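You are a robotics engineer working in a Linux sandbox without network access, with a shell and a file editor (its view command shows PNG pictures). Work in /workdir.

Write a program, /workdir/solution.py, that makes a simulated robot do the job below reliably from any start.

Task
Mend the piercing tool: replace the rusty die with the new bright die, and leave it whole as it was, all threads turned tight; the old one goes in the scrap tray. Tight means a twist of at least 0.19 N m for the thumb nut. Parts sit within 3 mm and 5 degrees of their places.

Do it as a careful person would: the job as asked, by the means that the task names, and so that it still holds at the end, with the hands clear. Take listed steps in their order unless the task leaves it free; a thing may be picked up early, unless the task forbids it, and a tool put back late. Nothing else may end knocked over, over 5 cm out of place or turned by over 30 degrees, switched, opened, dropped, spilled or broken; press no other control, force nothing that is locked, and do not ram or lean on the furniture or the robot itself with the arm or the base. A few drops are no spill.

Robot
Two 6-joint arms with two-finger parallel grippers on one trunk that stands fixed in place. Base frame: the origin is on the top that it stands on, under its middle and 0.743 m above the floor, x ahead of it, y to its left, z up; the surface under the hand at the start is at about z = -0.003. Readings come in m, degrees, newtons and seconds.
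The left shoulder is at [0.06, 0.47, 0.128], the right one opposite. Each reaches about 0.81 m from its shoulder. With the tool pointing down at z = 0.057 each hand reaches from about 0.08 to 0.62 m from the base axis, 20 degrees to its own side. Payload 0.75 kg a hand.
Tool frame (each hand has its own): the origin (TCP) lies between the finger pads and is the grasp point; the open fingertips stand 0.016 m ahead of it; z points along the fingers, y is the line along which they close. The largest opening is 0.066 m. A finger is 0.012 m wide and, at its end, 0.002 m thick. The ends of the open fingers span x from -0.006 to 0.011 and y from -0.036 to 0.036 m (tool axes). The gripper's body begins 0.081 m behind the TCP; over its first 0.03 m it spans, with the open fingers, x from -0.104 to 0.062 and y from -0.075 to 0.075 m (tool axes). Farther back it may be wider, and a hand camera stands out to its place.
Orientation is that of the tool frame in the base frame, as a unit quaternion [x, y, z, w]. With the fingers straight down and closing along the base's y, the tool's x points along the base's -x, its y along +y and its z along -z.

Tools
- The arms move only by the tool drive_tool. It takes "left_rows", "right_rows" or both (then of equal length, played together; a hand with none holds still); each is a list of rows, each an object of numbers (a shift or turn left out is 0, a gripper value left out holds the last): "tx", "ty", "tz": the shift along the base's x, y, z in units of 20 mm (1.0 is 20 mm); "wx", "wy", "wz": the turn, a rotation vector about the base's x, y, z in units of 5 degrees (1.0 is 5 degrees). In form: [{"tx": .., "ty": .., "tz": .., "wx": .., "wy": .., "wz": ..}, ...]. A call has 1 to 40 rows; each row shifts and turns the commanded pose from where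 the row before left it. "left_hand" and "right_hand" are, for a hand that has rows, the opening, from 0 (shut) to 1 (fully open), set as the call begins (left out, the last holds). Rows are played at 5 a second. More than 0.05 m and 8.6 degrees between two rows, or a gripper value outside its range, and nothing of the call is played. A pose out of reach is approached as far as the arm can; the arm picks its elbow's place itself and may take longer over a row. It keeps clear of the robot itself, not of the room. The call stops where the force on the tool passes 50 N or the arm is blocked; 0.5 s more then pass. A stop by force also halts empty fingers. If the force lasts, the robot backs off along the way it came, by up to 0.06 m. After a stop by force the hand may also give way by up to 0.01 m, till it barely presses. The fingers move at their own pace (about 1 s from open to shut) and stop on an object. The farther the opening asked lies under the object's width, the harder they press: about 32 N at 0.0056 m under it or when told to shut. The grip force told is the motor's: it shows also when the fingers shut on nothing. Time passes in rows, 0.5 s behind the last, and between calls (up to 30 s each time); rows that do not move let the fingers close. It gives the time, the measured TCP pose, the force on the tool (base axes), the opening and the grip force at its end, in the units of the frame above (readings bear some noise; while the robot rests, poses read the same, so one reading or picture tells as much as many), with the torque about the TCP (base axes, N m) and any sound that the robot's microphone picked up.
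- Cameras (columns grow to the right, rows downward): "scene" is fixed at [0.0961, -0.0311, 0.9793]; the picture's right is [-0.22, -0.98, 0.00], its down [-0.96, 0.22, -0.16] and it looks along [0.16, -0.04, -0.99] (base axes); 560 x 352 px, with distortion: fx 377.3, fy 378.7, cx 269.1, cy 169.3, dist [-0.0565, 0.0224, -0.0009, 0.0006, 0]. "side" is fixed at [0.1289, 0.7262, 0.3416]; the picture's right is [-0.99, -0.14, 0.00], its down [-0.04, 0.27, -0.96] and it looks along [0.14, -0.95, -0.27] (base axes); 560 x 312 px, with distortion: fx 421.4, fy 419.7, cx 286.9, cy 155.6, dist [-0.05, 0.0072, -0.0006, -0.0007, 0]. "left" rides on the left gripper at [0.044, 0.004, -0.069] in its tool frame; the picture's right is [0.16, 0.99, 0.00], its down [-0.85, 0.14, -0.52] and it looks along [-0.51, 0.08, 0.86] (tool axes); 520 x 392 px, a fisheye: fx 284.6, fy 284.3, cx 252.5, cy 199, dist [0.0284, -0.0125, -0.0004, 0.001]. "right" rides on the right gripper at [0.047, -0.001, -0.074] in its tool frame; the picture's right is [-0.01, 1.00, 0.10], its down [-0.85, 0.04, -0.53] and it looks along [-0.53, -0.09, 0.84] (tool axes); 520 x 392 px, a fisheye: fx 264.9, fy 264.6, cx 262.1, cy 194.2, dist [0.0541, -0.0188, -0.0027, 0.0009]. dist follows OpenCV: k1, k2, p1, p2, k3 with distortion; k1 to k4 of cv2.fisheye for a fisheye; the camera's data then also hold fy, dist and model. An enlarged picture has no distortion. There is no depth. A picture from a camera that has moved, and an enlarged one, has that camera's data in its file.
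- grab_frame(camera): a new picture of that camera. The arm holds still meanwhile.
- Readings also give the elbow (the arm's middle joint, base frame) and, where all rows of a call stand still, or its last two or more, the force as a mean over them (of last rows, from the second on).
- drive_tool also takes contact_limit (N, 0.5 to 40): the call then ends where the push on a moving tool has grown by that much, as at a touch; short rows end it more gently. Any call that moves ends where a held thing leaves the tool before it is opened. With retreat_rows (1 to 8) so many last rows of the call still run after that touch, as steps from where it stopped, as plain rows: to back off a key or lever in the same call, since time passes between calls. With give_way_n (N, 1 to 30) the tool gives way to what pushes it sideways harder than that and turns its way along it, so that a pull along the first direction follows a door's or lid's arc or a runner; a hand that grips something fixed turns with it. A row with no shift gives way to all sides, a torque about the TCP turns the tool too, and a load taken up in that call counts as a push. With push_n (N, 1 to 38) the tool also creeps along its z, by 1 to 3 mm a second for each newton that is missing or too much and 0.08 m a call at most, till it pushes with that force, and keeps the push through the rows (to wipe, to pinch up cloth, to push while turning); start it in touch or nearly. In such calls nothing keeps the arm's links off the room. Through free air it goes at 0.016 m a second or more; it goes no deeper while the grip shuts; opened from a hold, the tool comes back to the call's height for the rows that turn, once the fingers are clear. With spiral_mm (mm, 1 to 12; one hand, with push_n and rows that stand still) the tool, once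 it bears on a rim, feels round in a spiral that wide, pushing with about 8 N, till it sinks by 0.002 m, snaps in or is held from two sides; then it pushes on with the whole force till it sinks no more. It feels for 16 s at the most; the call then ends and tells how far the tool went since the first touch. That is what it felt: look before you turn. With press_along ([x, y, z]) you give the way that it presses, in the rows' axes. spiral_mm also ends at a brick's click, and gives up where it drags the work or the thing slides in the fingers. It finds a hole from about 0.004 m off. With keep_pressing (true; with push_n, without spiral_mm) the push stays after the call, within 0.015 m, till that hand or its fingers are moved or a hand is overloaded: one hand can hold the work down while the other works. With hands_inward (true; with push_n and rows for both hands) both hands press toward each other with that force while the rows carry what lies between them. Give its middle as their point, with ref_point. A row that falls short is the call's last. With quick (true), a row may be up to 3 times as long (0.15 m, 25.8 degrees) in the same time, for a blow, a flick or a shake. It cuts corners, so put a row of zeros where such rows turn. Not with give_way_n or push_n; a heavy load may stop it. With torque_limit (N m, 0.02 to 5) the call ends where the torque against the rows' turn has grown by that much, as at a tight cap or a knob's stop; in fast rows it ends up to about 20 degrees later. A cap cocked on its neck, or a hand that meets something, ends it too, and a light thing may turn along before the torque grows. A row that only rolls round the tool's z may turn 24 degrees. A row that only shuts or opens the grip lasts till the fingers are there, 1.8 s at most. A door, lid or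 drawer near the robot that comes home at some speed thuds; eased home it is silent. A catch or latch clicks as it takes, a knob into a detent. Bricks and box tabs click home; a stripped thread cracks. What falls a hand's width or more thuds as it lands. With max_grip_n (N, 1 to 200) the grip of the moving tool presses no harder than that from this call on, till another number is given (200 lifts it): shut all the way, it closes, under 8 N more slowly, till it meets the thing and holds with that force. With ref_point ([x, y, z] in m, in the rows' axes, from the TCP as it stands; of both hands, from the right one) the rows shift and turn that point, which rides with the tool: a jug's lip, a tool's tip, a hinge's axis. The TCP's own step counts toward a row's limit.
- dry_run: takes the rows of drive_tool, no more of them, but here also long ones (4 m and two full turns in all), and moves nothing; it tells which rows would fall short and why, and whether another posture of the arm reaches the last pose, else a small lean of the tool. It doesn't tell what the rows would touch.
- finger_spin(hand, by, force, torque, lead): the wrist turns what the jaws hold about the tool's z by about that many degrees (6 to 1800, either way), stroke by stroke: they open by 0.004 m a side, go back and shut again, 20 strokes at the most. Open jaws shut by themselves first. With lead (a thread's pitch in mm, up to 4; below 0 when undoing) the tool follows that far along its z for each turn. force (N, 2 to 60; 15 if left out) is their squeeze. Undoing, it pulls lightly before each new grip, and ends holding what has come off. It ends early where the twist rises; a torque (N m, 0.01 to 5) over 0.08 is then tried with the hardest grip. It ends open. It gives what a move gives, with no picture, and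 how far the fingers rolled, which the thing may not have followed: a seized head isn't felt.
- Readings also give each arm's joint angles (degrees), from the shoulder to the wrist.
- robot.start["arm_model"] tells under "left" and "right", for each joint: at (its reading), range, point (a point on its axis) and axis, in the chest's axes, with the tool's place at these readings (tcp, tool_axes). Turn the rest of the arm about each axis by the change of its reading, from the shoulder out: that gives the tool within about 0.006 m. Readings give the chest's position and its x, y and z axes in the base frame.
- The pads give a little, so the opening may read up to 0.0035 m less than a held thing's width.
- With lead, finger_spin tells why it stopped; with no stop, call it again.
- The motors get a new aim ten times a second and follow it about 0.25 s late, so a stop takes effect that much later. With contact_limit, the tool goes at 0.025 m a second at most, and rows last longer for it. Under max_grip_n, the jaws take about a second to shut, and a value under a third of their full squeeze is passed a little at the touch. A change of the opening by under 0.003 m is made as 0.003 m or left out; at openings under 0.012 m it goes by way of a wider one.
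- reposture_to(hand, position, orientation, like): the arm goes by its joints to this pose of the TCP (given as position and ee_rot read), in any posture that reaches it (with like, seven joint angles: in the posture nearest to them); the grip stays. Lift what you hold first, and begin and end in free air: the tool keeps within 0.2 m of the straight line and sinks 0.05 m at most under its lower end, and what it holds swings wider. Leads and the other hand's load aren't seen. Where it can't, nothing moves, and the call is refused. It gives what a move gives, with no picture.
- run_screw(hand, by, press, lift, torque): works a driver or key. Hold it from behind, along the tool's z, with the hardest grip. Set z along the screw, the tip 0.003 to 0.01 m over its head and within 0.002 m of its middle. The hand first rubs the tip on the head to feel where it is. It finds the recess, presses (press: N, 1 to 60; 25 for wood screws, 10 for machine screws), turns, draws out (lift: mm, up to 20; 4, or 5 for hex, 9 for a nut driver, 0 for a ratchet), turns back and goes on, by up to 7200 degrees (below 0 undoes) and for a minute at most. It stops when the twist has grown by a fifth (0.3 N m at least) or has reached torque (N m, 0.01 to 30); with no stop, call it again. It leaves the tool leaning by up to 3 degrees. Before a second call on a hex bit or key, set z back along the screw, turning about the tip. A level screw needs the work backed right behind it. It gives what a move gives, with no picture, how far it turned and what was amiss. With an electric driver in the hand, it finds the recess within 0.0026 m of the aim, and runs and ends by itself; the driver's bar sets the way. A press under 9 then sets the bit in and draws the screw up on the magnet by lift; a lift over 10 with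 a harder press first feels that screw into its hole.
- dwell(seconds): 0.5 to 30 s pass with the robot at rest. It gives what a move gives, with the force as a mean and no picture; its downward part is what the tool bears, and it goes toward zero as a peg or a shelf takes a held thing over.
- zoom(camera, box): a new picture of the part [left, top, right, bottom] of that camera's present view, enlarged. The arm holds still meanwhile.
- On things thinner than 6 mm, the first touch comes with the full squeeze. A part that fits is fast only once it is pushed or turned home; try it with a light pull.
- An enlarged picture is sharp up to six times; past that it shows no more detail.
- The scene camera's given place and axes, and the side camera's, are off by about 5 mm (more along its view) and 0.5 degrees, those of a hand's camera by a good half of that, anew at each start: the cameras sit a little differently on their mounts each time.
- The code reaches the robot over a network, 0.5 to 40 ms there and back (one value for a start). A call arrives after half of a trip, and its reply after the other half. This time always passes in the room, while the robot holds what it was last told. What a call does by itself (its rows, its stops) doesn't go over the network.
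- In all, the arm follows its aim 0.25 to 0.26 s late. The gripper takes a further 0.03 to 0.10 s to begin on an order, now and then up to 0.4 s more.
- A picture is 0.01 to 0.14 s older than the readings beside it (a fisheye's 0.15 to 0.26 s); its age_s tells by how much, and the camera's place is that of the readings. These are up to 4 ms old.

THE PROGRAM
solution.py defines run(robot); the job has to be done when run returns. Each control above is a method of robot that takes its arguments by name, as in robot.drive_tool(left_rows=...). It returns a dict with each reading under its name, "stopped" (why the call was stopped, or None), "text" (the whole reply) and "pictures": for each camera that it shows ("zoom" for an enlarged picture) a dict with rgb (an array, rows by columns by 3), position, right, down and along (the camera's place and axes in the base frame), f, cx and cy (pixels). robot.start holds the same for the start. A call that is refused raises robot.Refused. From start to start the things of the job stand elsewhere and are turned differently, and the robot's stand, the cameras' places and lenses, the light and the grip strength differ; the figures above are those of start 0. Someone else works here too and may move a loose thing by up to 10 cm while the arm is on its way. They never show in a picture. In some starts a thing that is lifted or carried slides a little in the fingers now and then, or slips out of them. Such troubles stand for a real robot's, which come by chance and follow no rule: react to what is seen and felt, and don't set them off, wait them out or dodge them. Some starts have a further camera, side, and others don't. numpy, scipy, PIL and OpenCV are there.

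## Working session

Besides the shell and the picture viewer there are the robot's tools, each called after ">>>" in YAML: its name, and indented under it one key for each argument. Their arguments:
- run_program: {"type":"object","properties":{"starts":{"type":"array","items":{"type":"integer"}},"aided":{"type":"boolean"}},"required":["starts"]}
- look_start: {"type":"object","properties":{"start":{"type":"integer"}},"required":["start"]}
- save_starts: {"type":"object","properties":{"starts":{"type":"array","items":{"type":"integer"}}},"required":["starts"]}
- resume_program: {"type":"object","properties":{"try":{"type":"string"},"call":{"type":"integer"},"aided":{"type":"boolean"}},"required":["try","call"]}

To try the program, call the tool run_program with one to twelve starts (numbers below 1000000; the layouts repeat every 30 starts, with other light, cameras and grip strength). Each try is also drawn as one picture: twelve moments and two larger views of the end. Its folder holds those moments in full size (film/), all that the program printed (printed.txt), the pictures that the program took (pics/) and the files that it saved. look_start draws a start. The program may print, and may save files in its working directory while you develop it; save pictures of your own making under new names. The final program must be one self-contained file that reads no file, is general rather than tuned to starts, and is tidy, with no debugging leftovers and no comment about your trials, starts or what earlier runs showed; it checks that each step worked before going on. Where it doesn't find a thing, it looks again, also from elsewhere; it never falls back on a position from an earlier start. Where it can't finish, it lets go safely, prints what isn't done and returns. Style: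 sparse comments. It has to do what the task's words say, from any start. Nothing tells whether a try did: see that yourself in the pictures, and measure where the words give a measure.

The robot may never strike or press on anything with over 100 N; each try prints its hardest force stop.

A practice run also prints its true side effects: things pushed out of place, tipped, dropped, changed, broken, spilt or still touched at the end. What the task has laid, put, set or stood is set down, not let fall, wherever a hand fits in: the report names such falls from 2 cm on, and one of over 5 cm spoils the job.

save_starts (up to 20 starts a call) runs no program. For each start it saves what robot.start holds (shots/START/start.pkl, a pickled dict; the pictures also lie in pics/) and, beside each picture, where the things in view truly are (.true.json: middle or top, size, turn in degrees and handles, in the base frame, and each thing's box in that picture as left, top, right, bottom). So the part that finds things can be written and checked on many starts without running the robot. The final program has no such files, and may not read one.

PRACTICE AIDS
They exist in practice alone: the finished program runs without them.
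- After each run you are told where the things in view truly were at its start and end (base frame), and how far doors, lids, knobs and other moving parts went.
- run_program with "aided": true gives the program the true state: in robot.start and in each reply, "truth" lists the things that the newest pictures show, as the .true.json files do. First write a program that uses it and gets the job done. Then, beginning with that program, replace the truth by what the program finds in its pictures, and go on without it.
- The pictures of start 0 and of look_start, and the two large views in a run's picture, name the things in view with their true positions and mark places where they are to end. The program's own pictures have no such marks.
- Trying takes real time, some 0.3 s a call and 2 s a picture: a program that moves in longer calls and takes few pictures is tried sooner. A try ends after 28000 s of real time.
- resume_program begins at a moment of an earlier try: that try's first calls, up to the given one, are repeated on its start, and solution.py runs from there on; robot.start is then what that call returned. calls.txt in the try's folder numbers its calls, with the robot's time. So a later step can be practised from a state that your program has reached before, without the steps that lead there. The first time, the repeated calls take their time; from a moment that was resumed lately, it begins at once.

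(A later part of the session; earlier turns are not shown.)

View /workdir/m1.png

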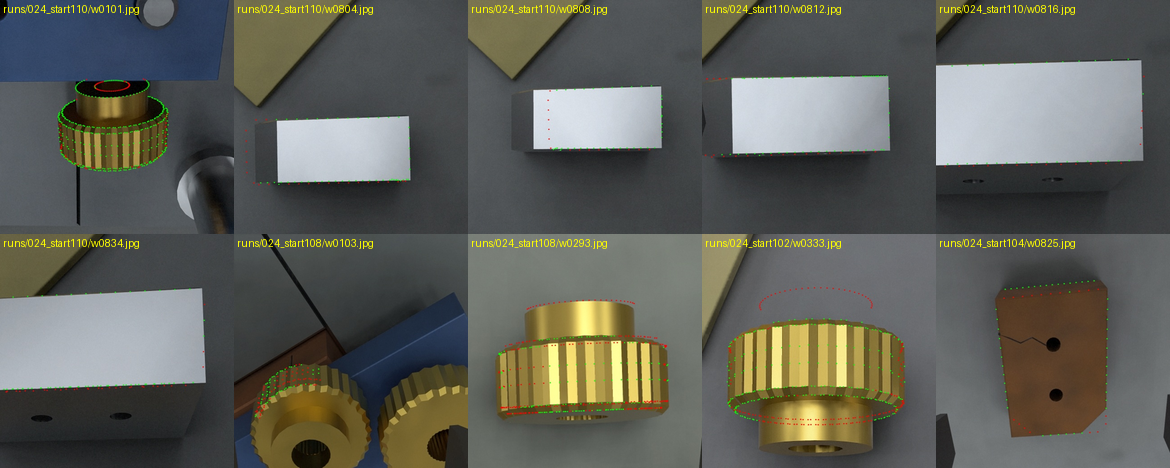

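```bash
cd /workdir && ls && wc -l dev/*.py && cat build.sh && cat dev/a_geom.py dev/b_vision.py
```

```text
__pycache__
build.sh
dev
dev_020
dev_023
ed.py
fr.py
log.txt
m1.png
mont.py
moves.txt
mv.py
pics
rep.py
rep2.py
runs
shots
solution.py
start0
summ.py
   88 dev/a_geom.py
  313 dev/b_vision.py
   36 dev/ba.py
  179 dev/c_parts.py
  199 dev/d_arm.py
   13 dev/dbg.py
  719 dev/e_job.py
   19 dev/t10.py
   13 dev/t11.py
   13 dev/t12.py
   12 dev/t13.py
    8 dev/t14.py
   19 dev/t15.py
    8 dev/t16.py
   21 dev/t17.py
    9 dev/t18.py
   29 dev/t5.py
   40 dev/t6.py
   14 dev/t7.py
   18 dev/t8.py
   29 dev/t9.py
   22 dev/w.py
   15 dev/z_drop.py
  105 dev/z_log.py
 1941 total
#!/bin/bash
cd /workdir/dev; cat a_geom.py b_vision.py c_parts.py d_arm.py e_job.py "$@" > ../solution.py; python3 -m py_compile ../solution.py
"""Mend the piercing tool: swap its rusty die for the bright one and rebuild it."""
from contextlib import suppress
from itertools import combinations, product

import cv2
import numpy as np
from scipy.spatial import ConvexHull
from scipy.spatial.transform import Rotation

MM = 1e-3
DEG = np.pi / 180
UP = np.array([0.0, 0.0, 1.0])
DOWN = np.diag([-1.0, 1.0, -1.0])


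class Trouble(Exception):
    """A step that did not work out."""


# ---------------------------------------------------------------- geometry

def rot(vector):
    return Rotation.from_rotvec(vector).as_matrix()


def rotvec(matrix):
    return Rotation.from_matrix(matrix[:3, :3]).as_rotvec()


def pose(turn=None, place=(0, 0, 0)):
    T = np.eye(4)
    T[:3, :3] = np.eye(3) if turn is None else turn[:3, :3]
    T[:3, 3] = place
    return T


def flat(place, yaw=0.0):
    return pose(rot(UP * yaw), place)


def shift(x=0.0, y=0.0, z=0.0):
    return pose(place=(x, y, z))


def spin(angle):
    return pose(rot(UP * angle))


def lean(angle):
    return pose(rot((0, angle, 0)))


def inv(T):
    return pose(T[:3, :3].T, -T[:3, :3].T @ T[:3, 3])


def carry(T, points):
    return np.asarray(points) @ T[:3, :3].T + T[:3, 3]


def yaw_of(T):
    return np.arctan2(-T[0, 1], T[1, 1])


def tilt_of(T):
    return np.arccos(min(1.0, abs(T[2, 2])))


def wrap(angle, period=2 * np.pi):
    return (angle + period / 2) % period - period / 2


def norm(v):
    return np.linalg.norm(v, axis=-1)


def unit(v):
    return v / (norm(v)[..., None] + 1e-12)


def gap(A, B):
    """Shift and turn, in base axes, that lead from pose B to pose A."""
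    return np.r_[A[:3, 3] - B[:3, 3], rotvec(A[:3, :3] @ B[:3, :3].T)]


def moved(T, step):
    return pose(rot(step[3:6]) @ T[:3, :3], T[:3, 3] + step[:3])


# ---------------------------------------------------------------- pictures

class View:
    """A picture with its lens and the camera's pose."""

    def __init__(self, data):
        self.rgb = np.asarray(data["rgb"])
        self.height, self.width = self.rgb.shape[:2]
        axes = np.column_stack([data["right"], data["down"], data["along"]])
        self.pose = pose(rot(rotvec(axes)), data["position"])
        self.focal = np.array([data["f"], data.get("fy", data["f"])], float)
        self.centre = np.array([data["cx"], data["cy"]], float)
        self.model, self.dist = data.get("model"), data.get("dist")
        self.tone = cv2.GaussianBlur(np.sqrt(self.rgb.astype(np.float32) + 4), (0, 0), 0.7)
        self.cover = Shape()
        self.maps = {}

    @property
    def eye(self):
        return self.pose[:3, 3]

    def depth(self, points):
        return (points - self.eye) @ self.pose[:3, 2]

    def project(self, points):
        local = (points - self.eye) @ self.pose[:3, :3]
        plane = local[..., :2] / np.maximum(local[..., 2:], 1e-4)
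        r = norm(plane)[..., None] + 1e-9
        if self.model == "fisheye":
            t = np.arctan(r)
            plane = plane * t / r * (1 + sum(k * t ** (2 * i + 2) for i, k in enumerate(self.dist)))
        elif self.dist is not None:
            r = np.minimum(r, 1.3)
            plane = plane * (1 + self.dist[0] * r ** 2 + self.dist[1] * r ** 4)
        return plane * self.focal + self.centre

    def rays(self, pixels):
        plane = (np.asarray(pixels, float) - self.centre) / self.focal
        return unit(np.concatenate([plane, np.ones_like(plane[..., :1])], -1)) @ self.pose[:3, :3].T

    def on_level(self, pixels, z):
        rays = self.rays(pixels)
        return self.eye + rays * ((z - self.eye[2]) / np.minimum(rays[..., 2:], -1e-3))

    def shows(self, pixels, margin=2):
        return np.all((pixels > margin) & (pixels < np.array([self.width, self.height]) - 1 - margin), -1)

    def edge_maps(self, cell):
        """Edge strength in eight directions, on a coarse grid."""
        if cell not in self.maps:
            dx, dy = (cv2.Sobel(self.tone, -1, *order, scale=0.25) for order in ((1, 0), (0, 1)))
            doubled = ((dx + 1j * dy) ** 2).mean(2)
            strength, angle = abs(doubled) / (abs(doubled) + 0.6 ** 2), np.angle(doubled)
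            maps = []
            for k in range(8):
                layer = (strength * np.maximum(np.cos(angle - k * np.pi / 4), 0) ** 3).astype(np.float32)
                layer = cv2.dilate(layer, np.ones((cell | 1, cell | 1)))[::cell, ::cell]
                maps.append(np.pad(0.5 * (layer + cv2.dilate(layer, np.ones((3, 3)))), 1))
            self.maps[cell] = np.array(maps)
        return self.maps[cell]

    def saturation(self, points):
        colour = np.median(sample(self.rgb.astype(np.float32), self.project(points)), 0)
        return 1 - colour.min() / (colour.max() + 1e-6)

    def patches(self, colour, z):
        """Convex outlines, on the level z, of the areas that have this colour."""
        smooth = cv2.GaussianBlur(self.rgb.astype(np.float32), (0, 0), 0.8)
        hue, saturation, value = cv2.split(cv2.cvtColor(smooth, cv2.COLOR_RGB2HSV))
        if colour == "bright":
            window = int(np.clip(0.1 * self.focal[0] / (self.eye[2] - z), 15, 201)) | 1
            ground = cv2.medianBlur(value.astype(np.uint8), window)
            masks = [(saturation < 0.35) & (value > ratio * ground) for ratio in (1.22, 1.1, 1.45)]
        else:
            middle, spread, floors = HUES[colour]
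            masks = [(abs(wrap(hue - middle, 360)) < spread) & (saturation > least) & (value > 25) for least in floors]
        patches = []
        for mask in masks:
            mask = cv2.morphologyEx(mask.astype(np.uint8), cv2.MORPH_OPEN, np.ones((3, 3)))
            contours = cv2.findContours(mask, cv2.RETR_LIST, cv2.CHAIN_APPROX_SIMPLE)[0]
            outer = [Patch(self.on_level(c[:, 0], z)) for c in contours if cv2.contourArea(c, True) < -12]
            patches += [new for new in outer if not any(new.resembles(old) for old in patches)]
        return patches


HUES = {"red": (358, 12, (0.45,)), "rust": (20, 9, (0.38, 0.25)), "brass": (51, 19, (0.28, 0.16, 0.45)),
        "blue": (220, 20, (0.45, 0.3))}


class Patch:
    def __init__(self, points):
        contour = (points[:, :2] / MM).astype(np.float32)
        self.outline = cv2.convexHull(contour)[:, 0]
        centre, sides, angle = cv2.minAreaRect(self.outline)
        self.fill = cv2.contourArea(contour) / (sides[0] * sides[1] + 1)
        self.pose = flat(np.r_[centre, 0] * MM + UP * points[0, 2], angle * DEG)
        self.centre, self.sides = self.pose[:3, 3], np.array(sides) * MM

    def resembles(self, other):
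        return norm(self.centre - other.centre) + abs(self.sides.sum() - other.sides.sum()) / 4 < 6 * MM

    def innermost(self):
        grid = carry(self.pose, np.array(list(product(range(-30, 31, 5), range(-30, 31, 5), [0]))) * MM)
        return max(grid, key=lambda point: self.inset(point) - 0.2 * norm(point - self.centre))

    def inset(self, point):
        return cv2.pointPolygonTest(self.outline, (float(point[0] / MM), float(point[1] / MM)), True) * MM


def sample(image, pixels):
    grid = np.clip(pixels, -1e4, 1e4).astype(np.float32).reshape(len(pixels), -1, 2)
    values = cv2.remap(image, grid, None, cv2.INTER_LINEAR, borderMode=cv2.BORDER_REPLICATE)
    return values.reshape(pixels.shape[:-1] + image.shape[2:])


# ---------------------------------------------------------------- part models

STEP, DARK, HOLE, GROOVE = range(4)


class Shape:
    """Edge samples and convex solids of a rigid part.

    A DARK edge is darker, a HOLE's rim brighter, on the side that its `across` vector points to.
    """

    def __init__(self):
        self.points, self.along, self.across = (np.zeros((0, 3)) for _ in range(3))
        self.kinds = np.zeros(0, int)
        self.solids = []

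    def add(self, points, along, across, kinds):
        self.points = np.vstack([self.points, points])
        self.along = np.vstack([self.along, np.broadcast_to(along, points.shape)])
        self.across = np.vstack([self.across, np.broadcast_to(across, points.shape)])
        self.kinds = np.r_[self.kinds, np.broadcast_to(kinds, len(points))]

    def line(self, a, b, kind=STEP, pitch=2.0):
        a, b = np.array(a, float), np.array(b, float)
        count = max(2, int(norm(b - a) / pitch))
        steps = np.linspace(0, 1, count + 2)[1:-1, None]
        self.add(a + steps * (b - a), unit(b - a), np.cross(unit(b - a), UP), kind)

    def outline(self, corners, z, kind=STEP, pitch=2.0):
        for a, b in zip(corners, np.roll(corners, -1, 0)):
            self.line((*a, z), (*b, z), kind, pitch)

    def ring(self, centre, radius, kind=STEP, count=20):
        out = np.c_[circle((0, 0), 1, count), np.zeros(count)]
        self.add(np.array(centre) + radius * out, np.cross(UP, out), out, kind)

    def prism(self, corners, low, high):
        sides = unit(np.roll(corners, -1, 0) - corners)
        normals = np.c_[sides[:, 1], -sides[:, 0], np.zeros(len(sides))]
        offsets = np.sum(normals[:, :2] * corners, 1)
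        self.solids.append((np.vstack([normals, UP, -UP]), np.r_[offsets, high, -low]))

    def at(self, T, scale=1.0):
        out, R = Shape(), T[:3, :3]
        out.add(carry(T, self.points * scale), self.along @ R.T, self.across @ R.T, self.kinds)
        out.solids = [(n @ R.T, d * scale + n @ R.T @ T[:3, 3]) for n, d in self.solids]
        return out

    def bulk(self):
        out = Shape()
        out.solids = self.solids
        return out

    def __add__(self, other):
        out = self.at(np.eye(4))
        out.add(other.points, other.along, other.across, other.kinds)
        out.solids = self.solids + other.solids
        return out

    def hides(self, eye, points):
        rays = unit(eye - points)
        hidden = np.zeros(len(points), bool)
        for normals, offsets in self.solids:
            room = offsets - 0.15 * MM - points @ normals.T
            rate = rays @ normals.T
            reach = room / np.where(abs(rate) < 1e-9, 1e-9, rate)
            enter = np.where(rate <= -1e-9, reach, 0).max(1)
            leave = np.where(rate > -1e-9, reach, np.inf).min(1)
            hidden |= np.maximum(enter, 0) < np.minimum(leave, norm(eye - points))
        return hidden

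    def room(self, points):
        """Roughly the least distance between the points and the solids."""
        return min(((points @ normals.T - offsets).max(1).min() for normals, offsets in self.solids), default=1.0)


def circle(centre, radius, count=12):
    angles = np.arange(count) * 2 * np.pi / count
    return np.array(centre) + radius * np.c_[np.cos(angles), np.sin(angles)]


def rectangle(x0, x1, y0, y1):
    return np.array([(x0, y0), (x1, y0), (x1, y1), (x0, y1)], float)


# ---------------------------------------------------------------- fitting models to pictures

class Edges:
    """The edges that a picture shows across each visible sample of a shape."""

    def __init__(self, view, shape, reach):
        pixels = view.project(shape.points)
        sideways = np.cross(unit(shape.points - view.eye), shape.along)
        facing = np.where(shape.kinds == HOLE, abs(np.sum(sideways * shape.across, 1)), norm(sideways))
        seen = view.shows(pixels, 4) & (view.depth(shape.points) > 0.02) & (facing > 0.2)
        seen[seen] = ~shape.hides(view.eye, shape.points[seen])
        self.index = np.flatnonzero(seen)
        self.points, self.pixels, self.kinds = shape.points[seen], pixels[seen], shape.kinds[seen]
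        if len(self.index) < 8:
            raise Trouble("the part is out of sight")
        along = unit(view.project(self.points + 0.1 * MM * shape.along[seen]) - self.pixels)
        across = view.project(self.points + 0.1 * MM * shape.across[seen]) - self.pixels
        normals = along[:, ::-1] * (1, -1)
        self.normals = normals * np.where(np.sum(normals * across, 1) < 0, -1, 1)[:, None]
        steps = np.arange(-reach - 4, reach + 4.1, 0.5)
        spots = self.pixels[:, None] + steps[None, :, None] * self.normals[:, None]
        tone = np.mean([sample(view.tone, spots + k * along[:, None]) for k in (-1.5, 0, 1.5)], 0)
        grey = tone.mean(2)
        slope = np.roll(tone, -2, 1) - np.roll(tone, 2, 1)
        trough = np.minimum(np.roll(grey, 6, 1), np.roll(grey, -6, 1)) - grey
        response = np.choose(self.kinds[:, None], [norm(slope) / 3 ** 0.5, -slope.mean(2), slope.mean(2), trough])
        before, here, after = response[:, 7:-9], response[:, 8:-8], response[:, 9:-7]
        peak = (here > before) & (here >= after) & (here > 0.15)
        self.offsets = steps[8:-8] + np.where(peak, 0.25 * (after - before) / (2 * here - before - after + 1e-6), 0)
        self.strength = np.where(peak, here ** 2 / (here ** 2 + 0.5 ** 2) * (1 + here / 4), 0)

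    def match(self, expected, blur):
        """Soft choice of an edge near each expected offset, and its weight."""
        weights = self.strength * np.exp(-0.5 * ((self.offsets - expected[:, None]) / blur) ** 2)
        total = weights.sum(1)
        return (weights * self.offsets).sum(1) / (total + 1e-9), total / (total + 0.3)


class Fit:
    """Moves a shape from a guessed pose until its edges lie on those of the picture.

    `freedom` holds the expected errors: three shifts and turns in the shape's axes, and the size.
    """

    def __init__(self, view, shape, guess, freedom, reach):
        freedom = np.r_[freedom, np.zeros(7 - len(freedom))]
        middle = shape.points.mean(0)
        x = np.zeros(7)

        def placed(x):
            step = x * freedom
            return guess @ pose(rot(step[3:6]), middle + step[:3]) @ shift(*-middle), 1 + step[6]

        def offsets(x):
            T, size = placed(x)
            pixels = view.project(carry(T, shape.points[edges.index] * size))
            return np.sum((pixels - edges.pixels) * edges.normals, 1)

        for span, blurs in ((reach, np.geomspace(reach / 2, 2, 7)), (5, (2, 1.5, 1.2, 1, 0.8, 0.8))):
            edges = Edges(view, shape.at(*placed(x)) + view.cover, span)
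            slopes = np.column_stack([offsets(x + 0.01 * e) - offsets(x) for e in np.eye(7)]) / 0.01
            for blur in blurs:
                now = offsets(x)
                found, weights = edges.match(now, blur)
                weighted = slopes.T * weights / (2 * blur) ** 2
                information = weighted @ slopes + np.eye(7)
                x += np.linalg.solve(information, weighted @ (found - now) - x)
        self.pose, self.size = placed(x)
        self.edges, self.weights = edges, weights
        met, holes = weights > 0.4, edges.kinds == HOLE
        self.holes = (met[holes].sum() + 4) / (holes.sum() + 4)
        self.share = met.sum() / max(len(met), 40) * min(1.0, 0.4 + 0.8 * self.holes)


def slide(view, shape, guess, span):
    """Shifts a guess on its level, by `span` at most, to where most of its edges meet edges."""
    edges = Edges(view, shape.at(guess) + view.cover, 0)
    cell = int(np.clip(np.ptp(edges.pixels, axis=0).max() / 60, 2, 7))
    maps = view.edge_maps(cell)
    middle = edges.points.mean(0)
    cells = min(40, int(span * view.focal[0] / view.depth(middle) / cell) + 1)
    steps = np.arange(-cells, cells + 1)
    columns, rows = np.round(edges.pixels / cell).astype(int).T[:, :, None] + 1 + steps
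    layers = np.round(np.arctan2(*edges.normals.T[::-1]) * 8 / np.pi).astype(int) % 8
    scores = maps[layers[:, None, None], rows.clip(0, maps.shape[1] - 1)[:, None],
                  columns.clip(0, maps.shape[2] - 1)[:, :, None]].mean(0)
    best = steps[list(np.unravel_index(scores.argmax(), scores.shape))] * cell
    place = view.on_level(view.project(middle) + best, middle[2])
    return scores.max(), shift(*place - middle) @ guess, 3 * cell


def match(view, shape, guesses, freedom, span):
    """The best fit of a shape near any of the guessed poses, or None if it is out of sight."""
    guesses, slid, fits = list(guesses), [], []
    for guess in guesses:
        with suppress(Trouble):
            slid.append(slide(view, shape, guess, span))
    for _, guess, reach in [(0, guesses[0], 10)] + sorted(slid, key=lambda s: -s[0])[:8 + len(slid) // 40]:
        with suppress(Trouble):
            fits.append(Fit(view, shape, guess, freedom, reach))
    return max(fits, key=lambda fit: fit.share + fit.weights.mean(), default=None)


def best_fit(fits, enough):
    """Goes through ever wider searches until one fits well enough; a later one has to be clearly better."""
    best = None
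    for fit in filter(None, fits):
        if best is None or fit.share > best.share + 0.03:
            best = fit
        if best.share > enough:
            break
    return best
```

```bash
cd /workdir && cat dev/c_parts.py
```

```text
# ---------------------------------------------------------------- the tool and the hand

# Proportions in mm for a plate 108 mm long; the true size is measured.
# The tool's frame has its origin on the bench under the die, x along the plate, y toward the pillars.
DECK, POCKET_FLOOR, PLATE_SEAT, NUT_SEAT, STUD_TOP, PILLAR_TOP = 22.4, 16.9, 35.45, 46.6, 53.1, 61.4
STUDS = (-40.0, 40.0)
PITCH = 1.25


def base_shape():
    shape = Shape()
    deck = rectangle(-79.15, 79.15, -41.9, 65.15)
    shape.outline(deck, DECK, pitch=4)
    shape.prism(deck, 0, DECK)
    shape.outline(rectangle(-24.6, 24.6, -18.1, 18.1), DECK)
    for side in (-1, 1):
        shape.line((side * 24.1, -42, DECK), (side * 24.1, -18, DECK), GROOVE, 1.2)
        shape.line((side * 24.1, 18, DECK), (side * 24.1, 65.1, DECK), GROOVE, 1.5)
        pillar, bolt = (side * 61.4, 50.2), (side * 93, 9.3)
        shape.ring((*pillar, PILLAR_TOP), 6.1, DARK)
        shape.ring((*pillar, 28), 10.25)
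        shape.prism(circle(pillar, 7.7), DECK, 60)
        shape.prism(circle(pillar, 10.2), DECK, 28)
        lug = rectangle(*sorted((side * 70, side * 103.8)), -6.9, 25.5)
        shape.outline(lug, 6.5, pitch=3)
        shape.prism(lug, 0, 6.5)
        shape.ring((*bolt, 7.9), 8.2, DARK)
        shape.prism(circle(bolt, 6.5), 6.5, 13)
    for x in STUDS:
        shape.ring((x, 0, STUD_TOP), 2.77, DARK)
        shape.prism(circle((x, 0), 9.3), DECK, PLATE_SEAT)
        shape.prism(circle((x, 0), 3.7), PLATE_SEAT, STUD_TOP - 1)
    return shape


def plate_shape():
    shape, height = Shape(), NUT_SEAT - PLATE_SEAT
    outline = rectangle(-54, 54, -14.85, 14.85)
    shape.outline(outline, height)
    shape.outline(outline, 0)
    shape.prism(outline, 0, height)
    for x in STUDS:
        shape.ring((np.sign(x) * 8.38, 0, height), 2.5, HOLE, 16)
        shape.ring((x, 0, height), 4.3)
    return shape


def nut_shape():
    shape = Shape()
    knurl = circle((0, 0), 1, 64) * np.tile((1, 0.965), 32)[:, None]
    for radius, z in ((12.1, 15.79), (13.02, 14.8), (13.02, 6.5), (12.1, 5.5)):
        shape.outline(knurl * radius, z)
    for corner in knurl * 13.02:
        shape.line((*corner, 7), (*corner, 14), pitch=3)
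    shape.ring((0, 0, 15.79), 3.97, HOLE, 61)
    shape.ring((0, 0, 0), 3.97, HOLE, 61)
    shape.ring((0, 0, 0), 8.35, count=60)
    shape.prism(circle((0, 0), 12.55, 24), 5.5, 14.8)
    shape.prism(circle((0, 0), 8.35, 24), 0, 6.5)
    return shape


def die_shape():
    shape = Shape()
    outline = np.array([(-14.6, -16.7), (23.2, -16.7), (23.2, 16.7), (-23.2, 16.7), (-23.2, -8.1)])
    face = outline - [(-0.2, -0.5), (0.5, -0.5), (0.5, 0.5), (-0.5, 0.5), (-0.5, -0.2)]
    shape.outline(face, 18.4, pitch=3)
    shape.outline(outline, 17.88)
    shape.outline(outline, 0, pitch=3)
    for corner in outline:
        shape.line((*corner, 0), (*corner, 17.88), pitch=3)
    shape.prism(outline, 0, 17.85)
    for x in (-8.34, 8.34):
        shape.ring((x, 0, 18.4), 2.25, HOLE, 24)
    return shape


TIP = 16 * MM
PAD = 5 * MM
BODY = np.array([(x, y * (90 - 0.58 * abs(x)), -81) for x in np.linspace(-104, 62, 11) for y in np.linspace(-1, 1, 9)]) * MM


def finger_edges(opening):
    shape = Shape()
    for side in (-1, 1):
        for a, b in (((-1.6, 0, 16), (8.4, 0, 16)), ((-1.6, 0, 16), (-6.5, 0, -14)),
                     ((8.3, 2.95, 15), (14.2, 15.4, -14))):
            a, b, inside = (np.array([a, b, (4, 0, -5)]) * MM + (0, opening / 2, 0)) * (1, side, 1)
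            shape.add(np.linspace(a, b, 20)[1:-1], unit(b - a), unit(inside - (a + b) / 2), DARK)
    return shape


def finger_points(opening):
    """Points along the edges and faces of each finger."""
    tip = list(product((-3, 3, 9.5), (-0.5, 1.5, 3.5), [16.5]))
    root = list(product((-15, 5, 25), (-0.5, 18, 36), [-50]))
    finger = np.linspace(tip, root, 16).reshape(-1, 3) * MM + (0, opening / 2, 0)
    return np.array([finger, finger * (1, -1, 1)])


def finger_bulk(opening):
    shape = Shape()
    for finger in finger_points(opening):
        planes = np.unique(ConvexHull(finger).equations.round(7), axis=0)
        shape.solids.append((planes[:, :3], -planes[:, 3]))
    return shape


class Part:
    """A loose part: where it is, or was before it got lost, and where it belongs."""

    def __init__(self, name, shape, colour, period, grip_height, seat, lead_in):
        self.name, self.shape, self.colour, self.period = name, shape, colour, period
        self.grip_height, self.seat, self.lead_in = grip_height, seat, lead_in
        self.size = np.ptp(shape.points, axis=0)
        self.middle = UP * self.size[2] / 2
        self.round = period < 90 * DEG
        self.pose, self.lost = seat, False
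        self.spots, self.leads = [], []

    @property
    def place(self):
        return carry(self.pose, self.middle)

    @property
    def upright(self):
        return self.pose[2, 2] > np.cos(35 * DEG)

    def seen_at(self, T):
        """Takes a measured pose; a symmetric part is held to have turned as little as possible."""
        turns = round(yaw_of(inv(T) @ self.pose) / self.period)
        self.pose, self.lost = T @ spin(turns * self.period), False

    def drift(self, before):
        """The motion from an earlier pose to the present one, without a round part's turn about its axis."""
        return self.pose @ inv(before @ spin(self.round * yaw_of(inv(before) @ self.pose)))

    def turned(self, T, turn):
        return T @ shift(*self.middle) @ turn @ shift(*-self.middle)

    def all_ways(self, T):
        count = int(self.period / ((2 if self.round else 6) * DEG))
        return [T @ spin(self.period * k / count) for k in range(count)]

    def lookalikes(self, T):
        flips = [T] + [self.turned(T, pose(rot(axis * np.pi))) for axis in np.eye(3)]
        return self.all_ways(T) + self.all_ways(flips[1]) if self.round else flips

    def balances(self, T):
        """Whether the part can lie like this with nothing to lean on."""
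        points = (self.shape.points - self.middle) @ T[:3, :3].T
        tipped = unit(np.c_[circle((0, 0), 0.25), np.ones(12)])
        return (points @ tipped.T).min(0).max() < points[:, 2].min() + 0.5 * MM

    def attitudes(self, fallen):
        """The ways in which the part may be turned as it lies."""
        if not fallen:
            return self.all_ways(np.eye(4))
        tilts = np.arange(1, 8) * 22.5 * DEG
        sides = [spin(k * 90 * DEG) for k in range(4 if self.period > np.pi else 2)]
        return self.all_ways(lean(np.pi)) + [spin(yaw * DEG) @ lean(tilt) @ side
                                             for yaw, tilt, side in product(range(0, 360, 9), tilts, sides)]

    def widths(self, yaw):
        """The directions in which fingers can close on the part, in the base's axes and its own, and its width."""
        T, ways = self.pose, list(zip(np.r_[np.eye(3), -np.eye(3)], np.tile(self.size, 2)))
        if self.round:
            T = T @ spin(np.arctan2(T[2, 1], T[2, 0]) if tilt_of(T) > 10 * DEG else yaw - yaw_of(T))
            ways = [(np.r_[way, 0], self.size[0]) for way in circle((0, 0), 1, 24)] + ways[2::3]
        return [(T[:3, :3] @ way, way, width) for way, width in ways if abs(T[2, :3] @ way) < 0.72]

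    def sits(self, height=2 * MM):
        if self.lost:
            return False
        miss = inv(self.seat) @ self.pose
        askew = 0 if self.round else abs(wrap(yaw_of(miss), self.period))
        return norm(miss[:2, 3]) < 2.5 * MM and abs(miss[2, 3]) < height and max(askew, tilt_of(miss)) < 3 * DEG
```

```bash
cd /workdir && cat dev/d_arm.py
```

```text
# ---------------------------------------------------------------- the arm

JOINTS = [0, 1, 3, 4, 5, 6]
FRICTION = np.array([0.30, 0.55, 0.40, 0.17, 0.12, 0.25]) * DEG
ROW_UNITS = np.array([0.02] * 3 + [5 * DEG] * 3)
FULL_OPENING = 66 * MM


class Arm:
    """One arm. Poses are true ones: `error` leads from the motors' reading to the true pose."""

    def __init__(self, robot, side):
        self.robot, self.side, self.reply = robot, side, robot.start
        model, chest = robot.start["arm_model"][side], np.array(robot.start["chest position"])
        self.home_angles = np.array(model["at"])[JOINTS] * DEG
        self.limits = np.array(model["range"])[JOINTS] * DEG
        self.pivots = np.array(model["point"])[JOINTS] + chest
        self.axes = unit(np.array(model["axis"])[JOINTS])
        self.home = pose(rot(rotvec(np.array(model["tool_axes"]).T)), model["tcp"] + chest)
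        self.shoulder = self.pivots[1]
        self.error = np.zeros(6)
        self.aim = self.read
        if tilt_of(self.read) < 5 * DEG:
            self.aim = flat(self.read[:3, 3], yaw_of(self.read)) @ pose(DOWN)
        self.sag = self.inverse(self.aim) - self.inverse(self.read)
        self.still = False

    def value(self, name):
        return np.array(self.reply[f"{self.side}_{name}"], float)

    @property
    def read(self):
        return pose(Rotation.from_quat(self.value("ee_rot")).as_matrix(), self.value("position"))

    @property
    def pose(self):
        return moved(self.read, self.error)

    @property
    def opening(self):
        return float(self.value("gripper_width"))

    @property
    def upthrust(self):
        return self.value("wrist_force")[2]

    @property
    def angles(self):
        return self.value("joint angles")[JOINTS] * DEG

    def bearing(self, place):
        return np.arctan2(*(place - self.shoulder)[1::-1])

    def forward(self, angles):
        T, axes, pivots = np.eye(4), [], []
        for axis, pivot, R in zip(self.axes, self.pivots, rot(self.axes * (angles - self.home_angles)[:, None])):
            axes.append(T[:3, :3] @ axis)
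            pivots.append(carry(T, pivot))
            T = T @ pose(R, pivot - R @ pivot)
        T = T @ self.home
        return T, np.hstack([np.cross(axes, T[:3, 3] - pivots), axes]).T

    def inverse(self, target):
        bearing = self.bearing(target[:3, 3])
        angles = np.array([bearing, 0.3, 1.0, 0, 1.5, wrap(bearing - yaw_of(target))])
        for _ in range(30):
            T, jacobian = self.forward(angles)
            step = np.linalg.solve(jacobian.T @ jacobian + 1e-6 * np.eye(6), jacobian.T @ gap(target, T))
            angles += step * min(1.0, 0.4 / (abs(step).max() + 1e-12))
            if abs(step).max() < 1e-4:
                break
        return wrap(angles)

    def spans(self, target):
        """Whether the joints' ranges allow this pose with some to spare, elbow and wrist well bent."""
        goal = moved(target, -self.error)
        angles = self.inverse(goal)
        spare = np.array([4, 4, 35, 100, 3, 4]) * DEG, np.array([4, 4, 12, 100, 3, 4]) * DEG
        within = np.all((angles > self.limits[:, 0] + spare[0]) & (angles < self.limits[:, 1] - spare[1]))
        return within and angles[4] > 24 * DEG and norm(gap(goal, self.forward(angles)[0])) < 1e-3

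    def path(self, start, end, pace, turn=8 * DEG):
        """Steps along a straight line, turning the way round that the wrist allows."""
        change = self.inverse(end) - self.inverse(start)
        swing = change[0] - change[5]
        rest = rotvec(inv(spin(swing) @ start) @ end)
        way = end[:3, 3] - start[:3, 3]
        count = int(max(norm(way) / pace, (abs(swing) + norm(rest)) / turn)) + 1
        poses = [pose(spin(swing * t) @ start @ pose(rot(rest * t)), start[:3, 3] + way * t)
                 for t in np.linspace(0, 1, count + 1)]
        return [gap(b, a) for a, b in zip(poses, poses[1:])]

    def rows(self, steps):
        names = ("tx", "ty", "tz", "wx", "wy", "wz")
        return {f"{self.side}_rows": [dict(zip(names, map(float, step / ROW_UNITS))) for step in steps]}

    def passes(self, route):
        """Whether the arm gets through these poses without meeting the robot itself."""
        aims = [self.aim] + [moved(T, -self.error) for T in route]
        steps = [step for a, b in zip(aims, aims[1:]) for step in self.path(a, b, 0.1, 30 * DEG)]
        return "fall short" not in self.robot.dry_run(**self.rows(steps))["text"]

    def send(self, steps, opening=None, **options):
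        if opening is not None:
            options[f"{self.side}_hand"] = float(min(1.0, opening / FULL_OPENING))
        for first in range(0, len(steps), 40):
            self.reply = self.robot.drive_tool(**self.rows(steps[first:first + 40]), **options)
            for step in steps[first:first + 40]:
                self.aim = moved(self.aim, step)
            self.still = not np.any(steps)
            lag = gap(self.aim, self.read)
            if self.reply["stopped"] or norm(lag[:3]) > 0.05 or norm(lag[3:]) > 15 * DEG:
                self.aim = self.forward(self.inverse(self.read) + self.sag)[0]
                raise Trouble(f"a move ended early ({self.reply['stopped']})")

    def wait(self, **options):
        self.send([np.zeros(6)], **options)

    def shut(self):
        self.wait(opening=0, max_grip_n=200)
        for _ in range(3):
            before = self.opening
            self.wait()
            if before - self.opening < 0.3 * MM:
                break

    def roll(self, angle):
        count = int(abs(angle) / (20 * DEG)) + 1
        self.send([np.r_[0, 0, 0, self.aim[:3, 2] * angle / count]] * count)

    def roll_to(self, angle):
        self.roll(angle - self.angles[5])

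    def move(self, target, free=True, pace=0.03, **options):
        """One straight move, aimed beyond the joints' sag and friction; a free one also measures the sag."""
        goal = moved(target, -self.error)
        before, wanted = self.inverse(self.read), self.inverse(goal)
        if norm(gap(goal, self.forward(wanted)[0])) > 1e-3 or abs(wanted[5]) > self.limits[5, 1]:
            raise Trouble("a pose is out of reach")
        aimed = wanted + self.sag + FRICTION * np.clip((wanted - before) / (0.08 * DEG), -1, 1)
        self.send(self.path(self.aim, self.forward(aimed)[0], pace), **options)
        if free:
            after = self.inverse(self.read)
            lag, travel = aimed - after, after - before
            seen = np.where(abs(travel) > 0.1 * DEG, lag - FRICTION * np.sign(travel),
                            np.clip(self.sag, lag - 0.8 * FRICTION, lag + 0.8 * FRICTION))
            self.sag += np.where(abs(travel) > 3 * DEG, 0.9, 0.5) * (np.clip(seen, -4 * DEG, 4 * DEG) - self.sag)

    def settle(self, target, side=0.5 * MM, height=1 * MM, turn=0.7 * DEG):
        """Repeats the move until the hand rests at the target; the bounds widen as tries go by."""
        sag = self.sag.copy()
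        for attempt in range(24):
            miss, ease = gap(target, self.pose), max(1, attempt / 8)
            if norm(miss[:2]) < side * ease and abs(miss[2]) < height * ease and norm(miss[3:]) < turn * ease:
                return
            if attempt > 3 and norm(miss[:3]) > 6 * MM + side or attempt and norm(self.value("wrist_force")) > 22:
                break
            self.move(target, pace=0.015)
        self.sag = sag
        self.move(self.pose, free=False)
        raise Trouble("the hand does not get to its place")

    def lower(self, target, beyond=4 * MM, push=7):
        """Goes down in small steps until something bears the hand; tells the height left over the target."""
        give = 8 * MM * max(1, norm((target[:3, 3] - self.shoulder)[:2]) / 0.36)
        left, unloaded = self.pose[2, 3] - target[2, 3], [0]
        for z in np.arange(left - 2 * MM, -beyond - give, -2 * MM):
            self.move(shift(z=z) @ target, free=False)
            before, left = left, self.pose[2, 3] - target[2, 3]
            if before - left > 0.8 * MM:
                unloaded.append(self.upthrust)
            elif self.upthrust - np.median(unloaded) > push or left - z > give:
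                break
        return left

    def work_in(self, target):
        """Lowers the hand, rubbing to and fro wherever it catches; tells whether it got down."""
        left, depth = self.lower(target), 3 * MM
        for k in range(14):
            if left < 1.5 * MM:
                break
            aside = (1 + k / 12) * MM * np.array([np.cos(k * 155 * DEG), np.sin(k * 155 * DEG)])
            turn = spin((k % 3 - 1) * 0.7 * DEG)
            self.move(shift(*aside, left - depth) @ target @ turn, free=False, pace=1.5 * MM)
            depth = np.clip(depth + (4 - self.upthrust) * 0.1 * MM, 2 * MM, 6 * MM)
            if self.pose[2, 3] - target[2, 3] < left - 0.7 * MM:
                left = self.lower(target)
        return left < 2 * MM

    def lift(self, height):
        """Draws the hand straight up, harder if it lags; tells how far it rose."""
        start = self.pose
        for z in (min(3 * MM, height / 2), *height + np.arange(4) * 3 * MM):
            self.move(shift(z=z) @ start, free=False, pace=6 * MM)
            if z >= height and self.pose[2, 3] - start[2, 3] > height - 3 * MM:
                break
        return self.pose[2, 3] - start[2, 3]
```

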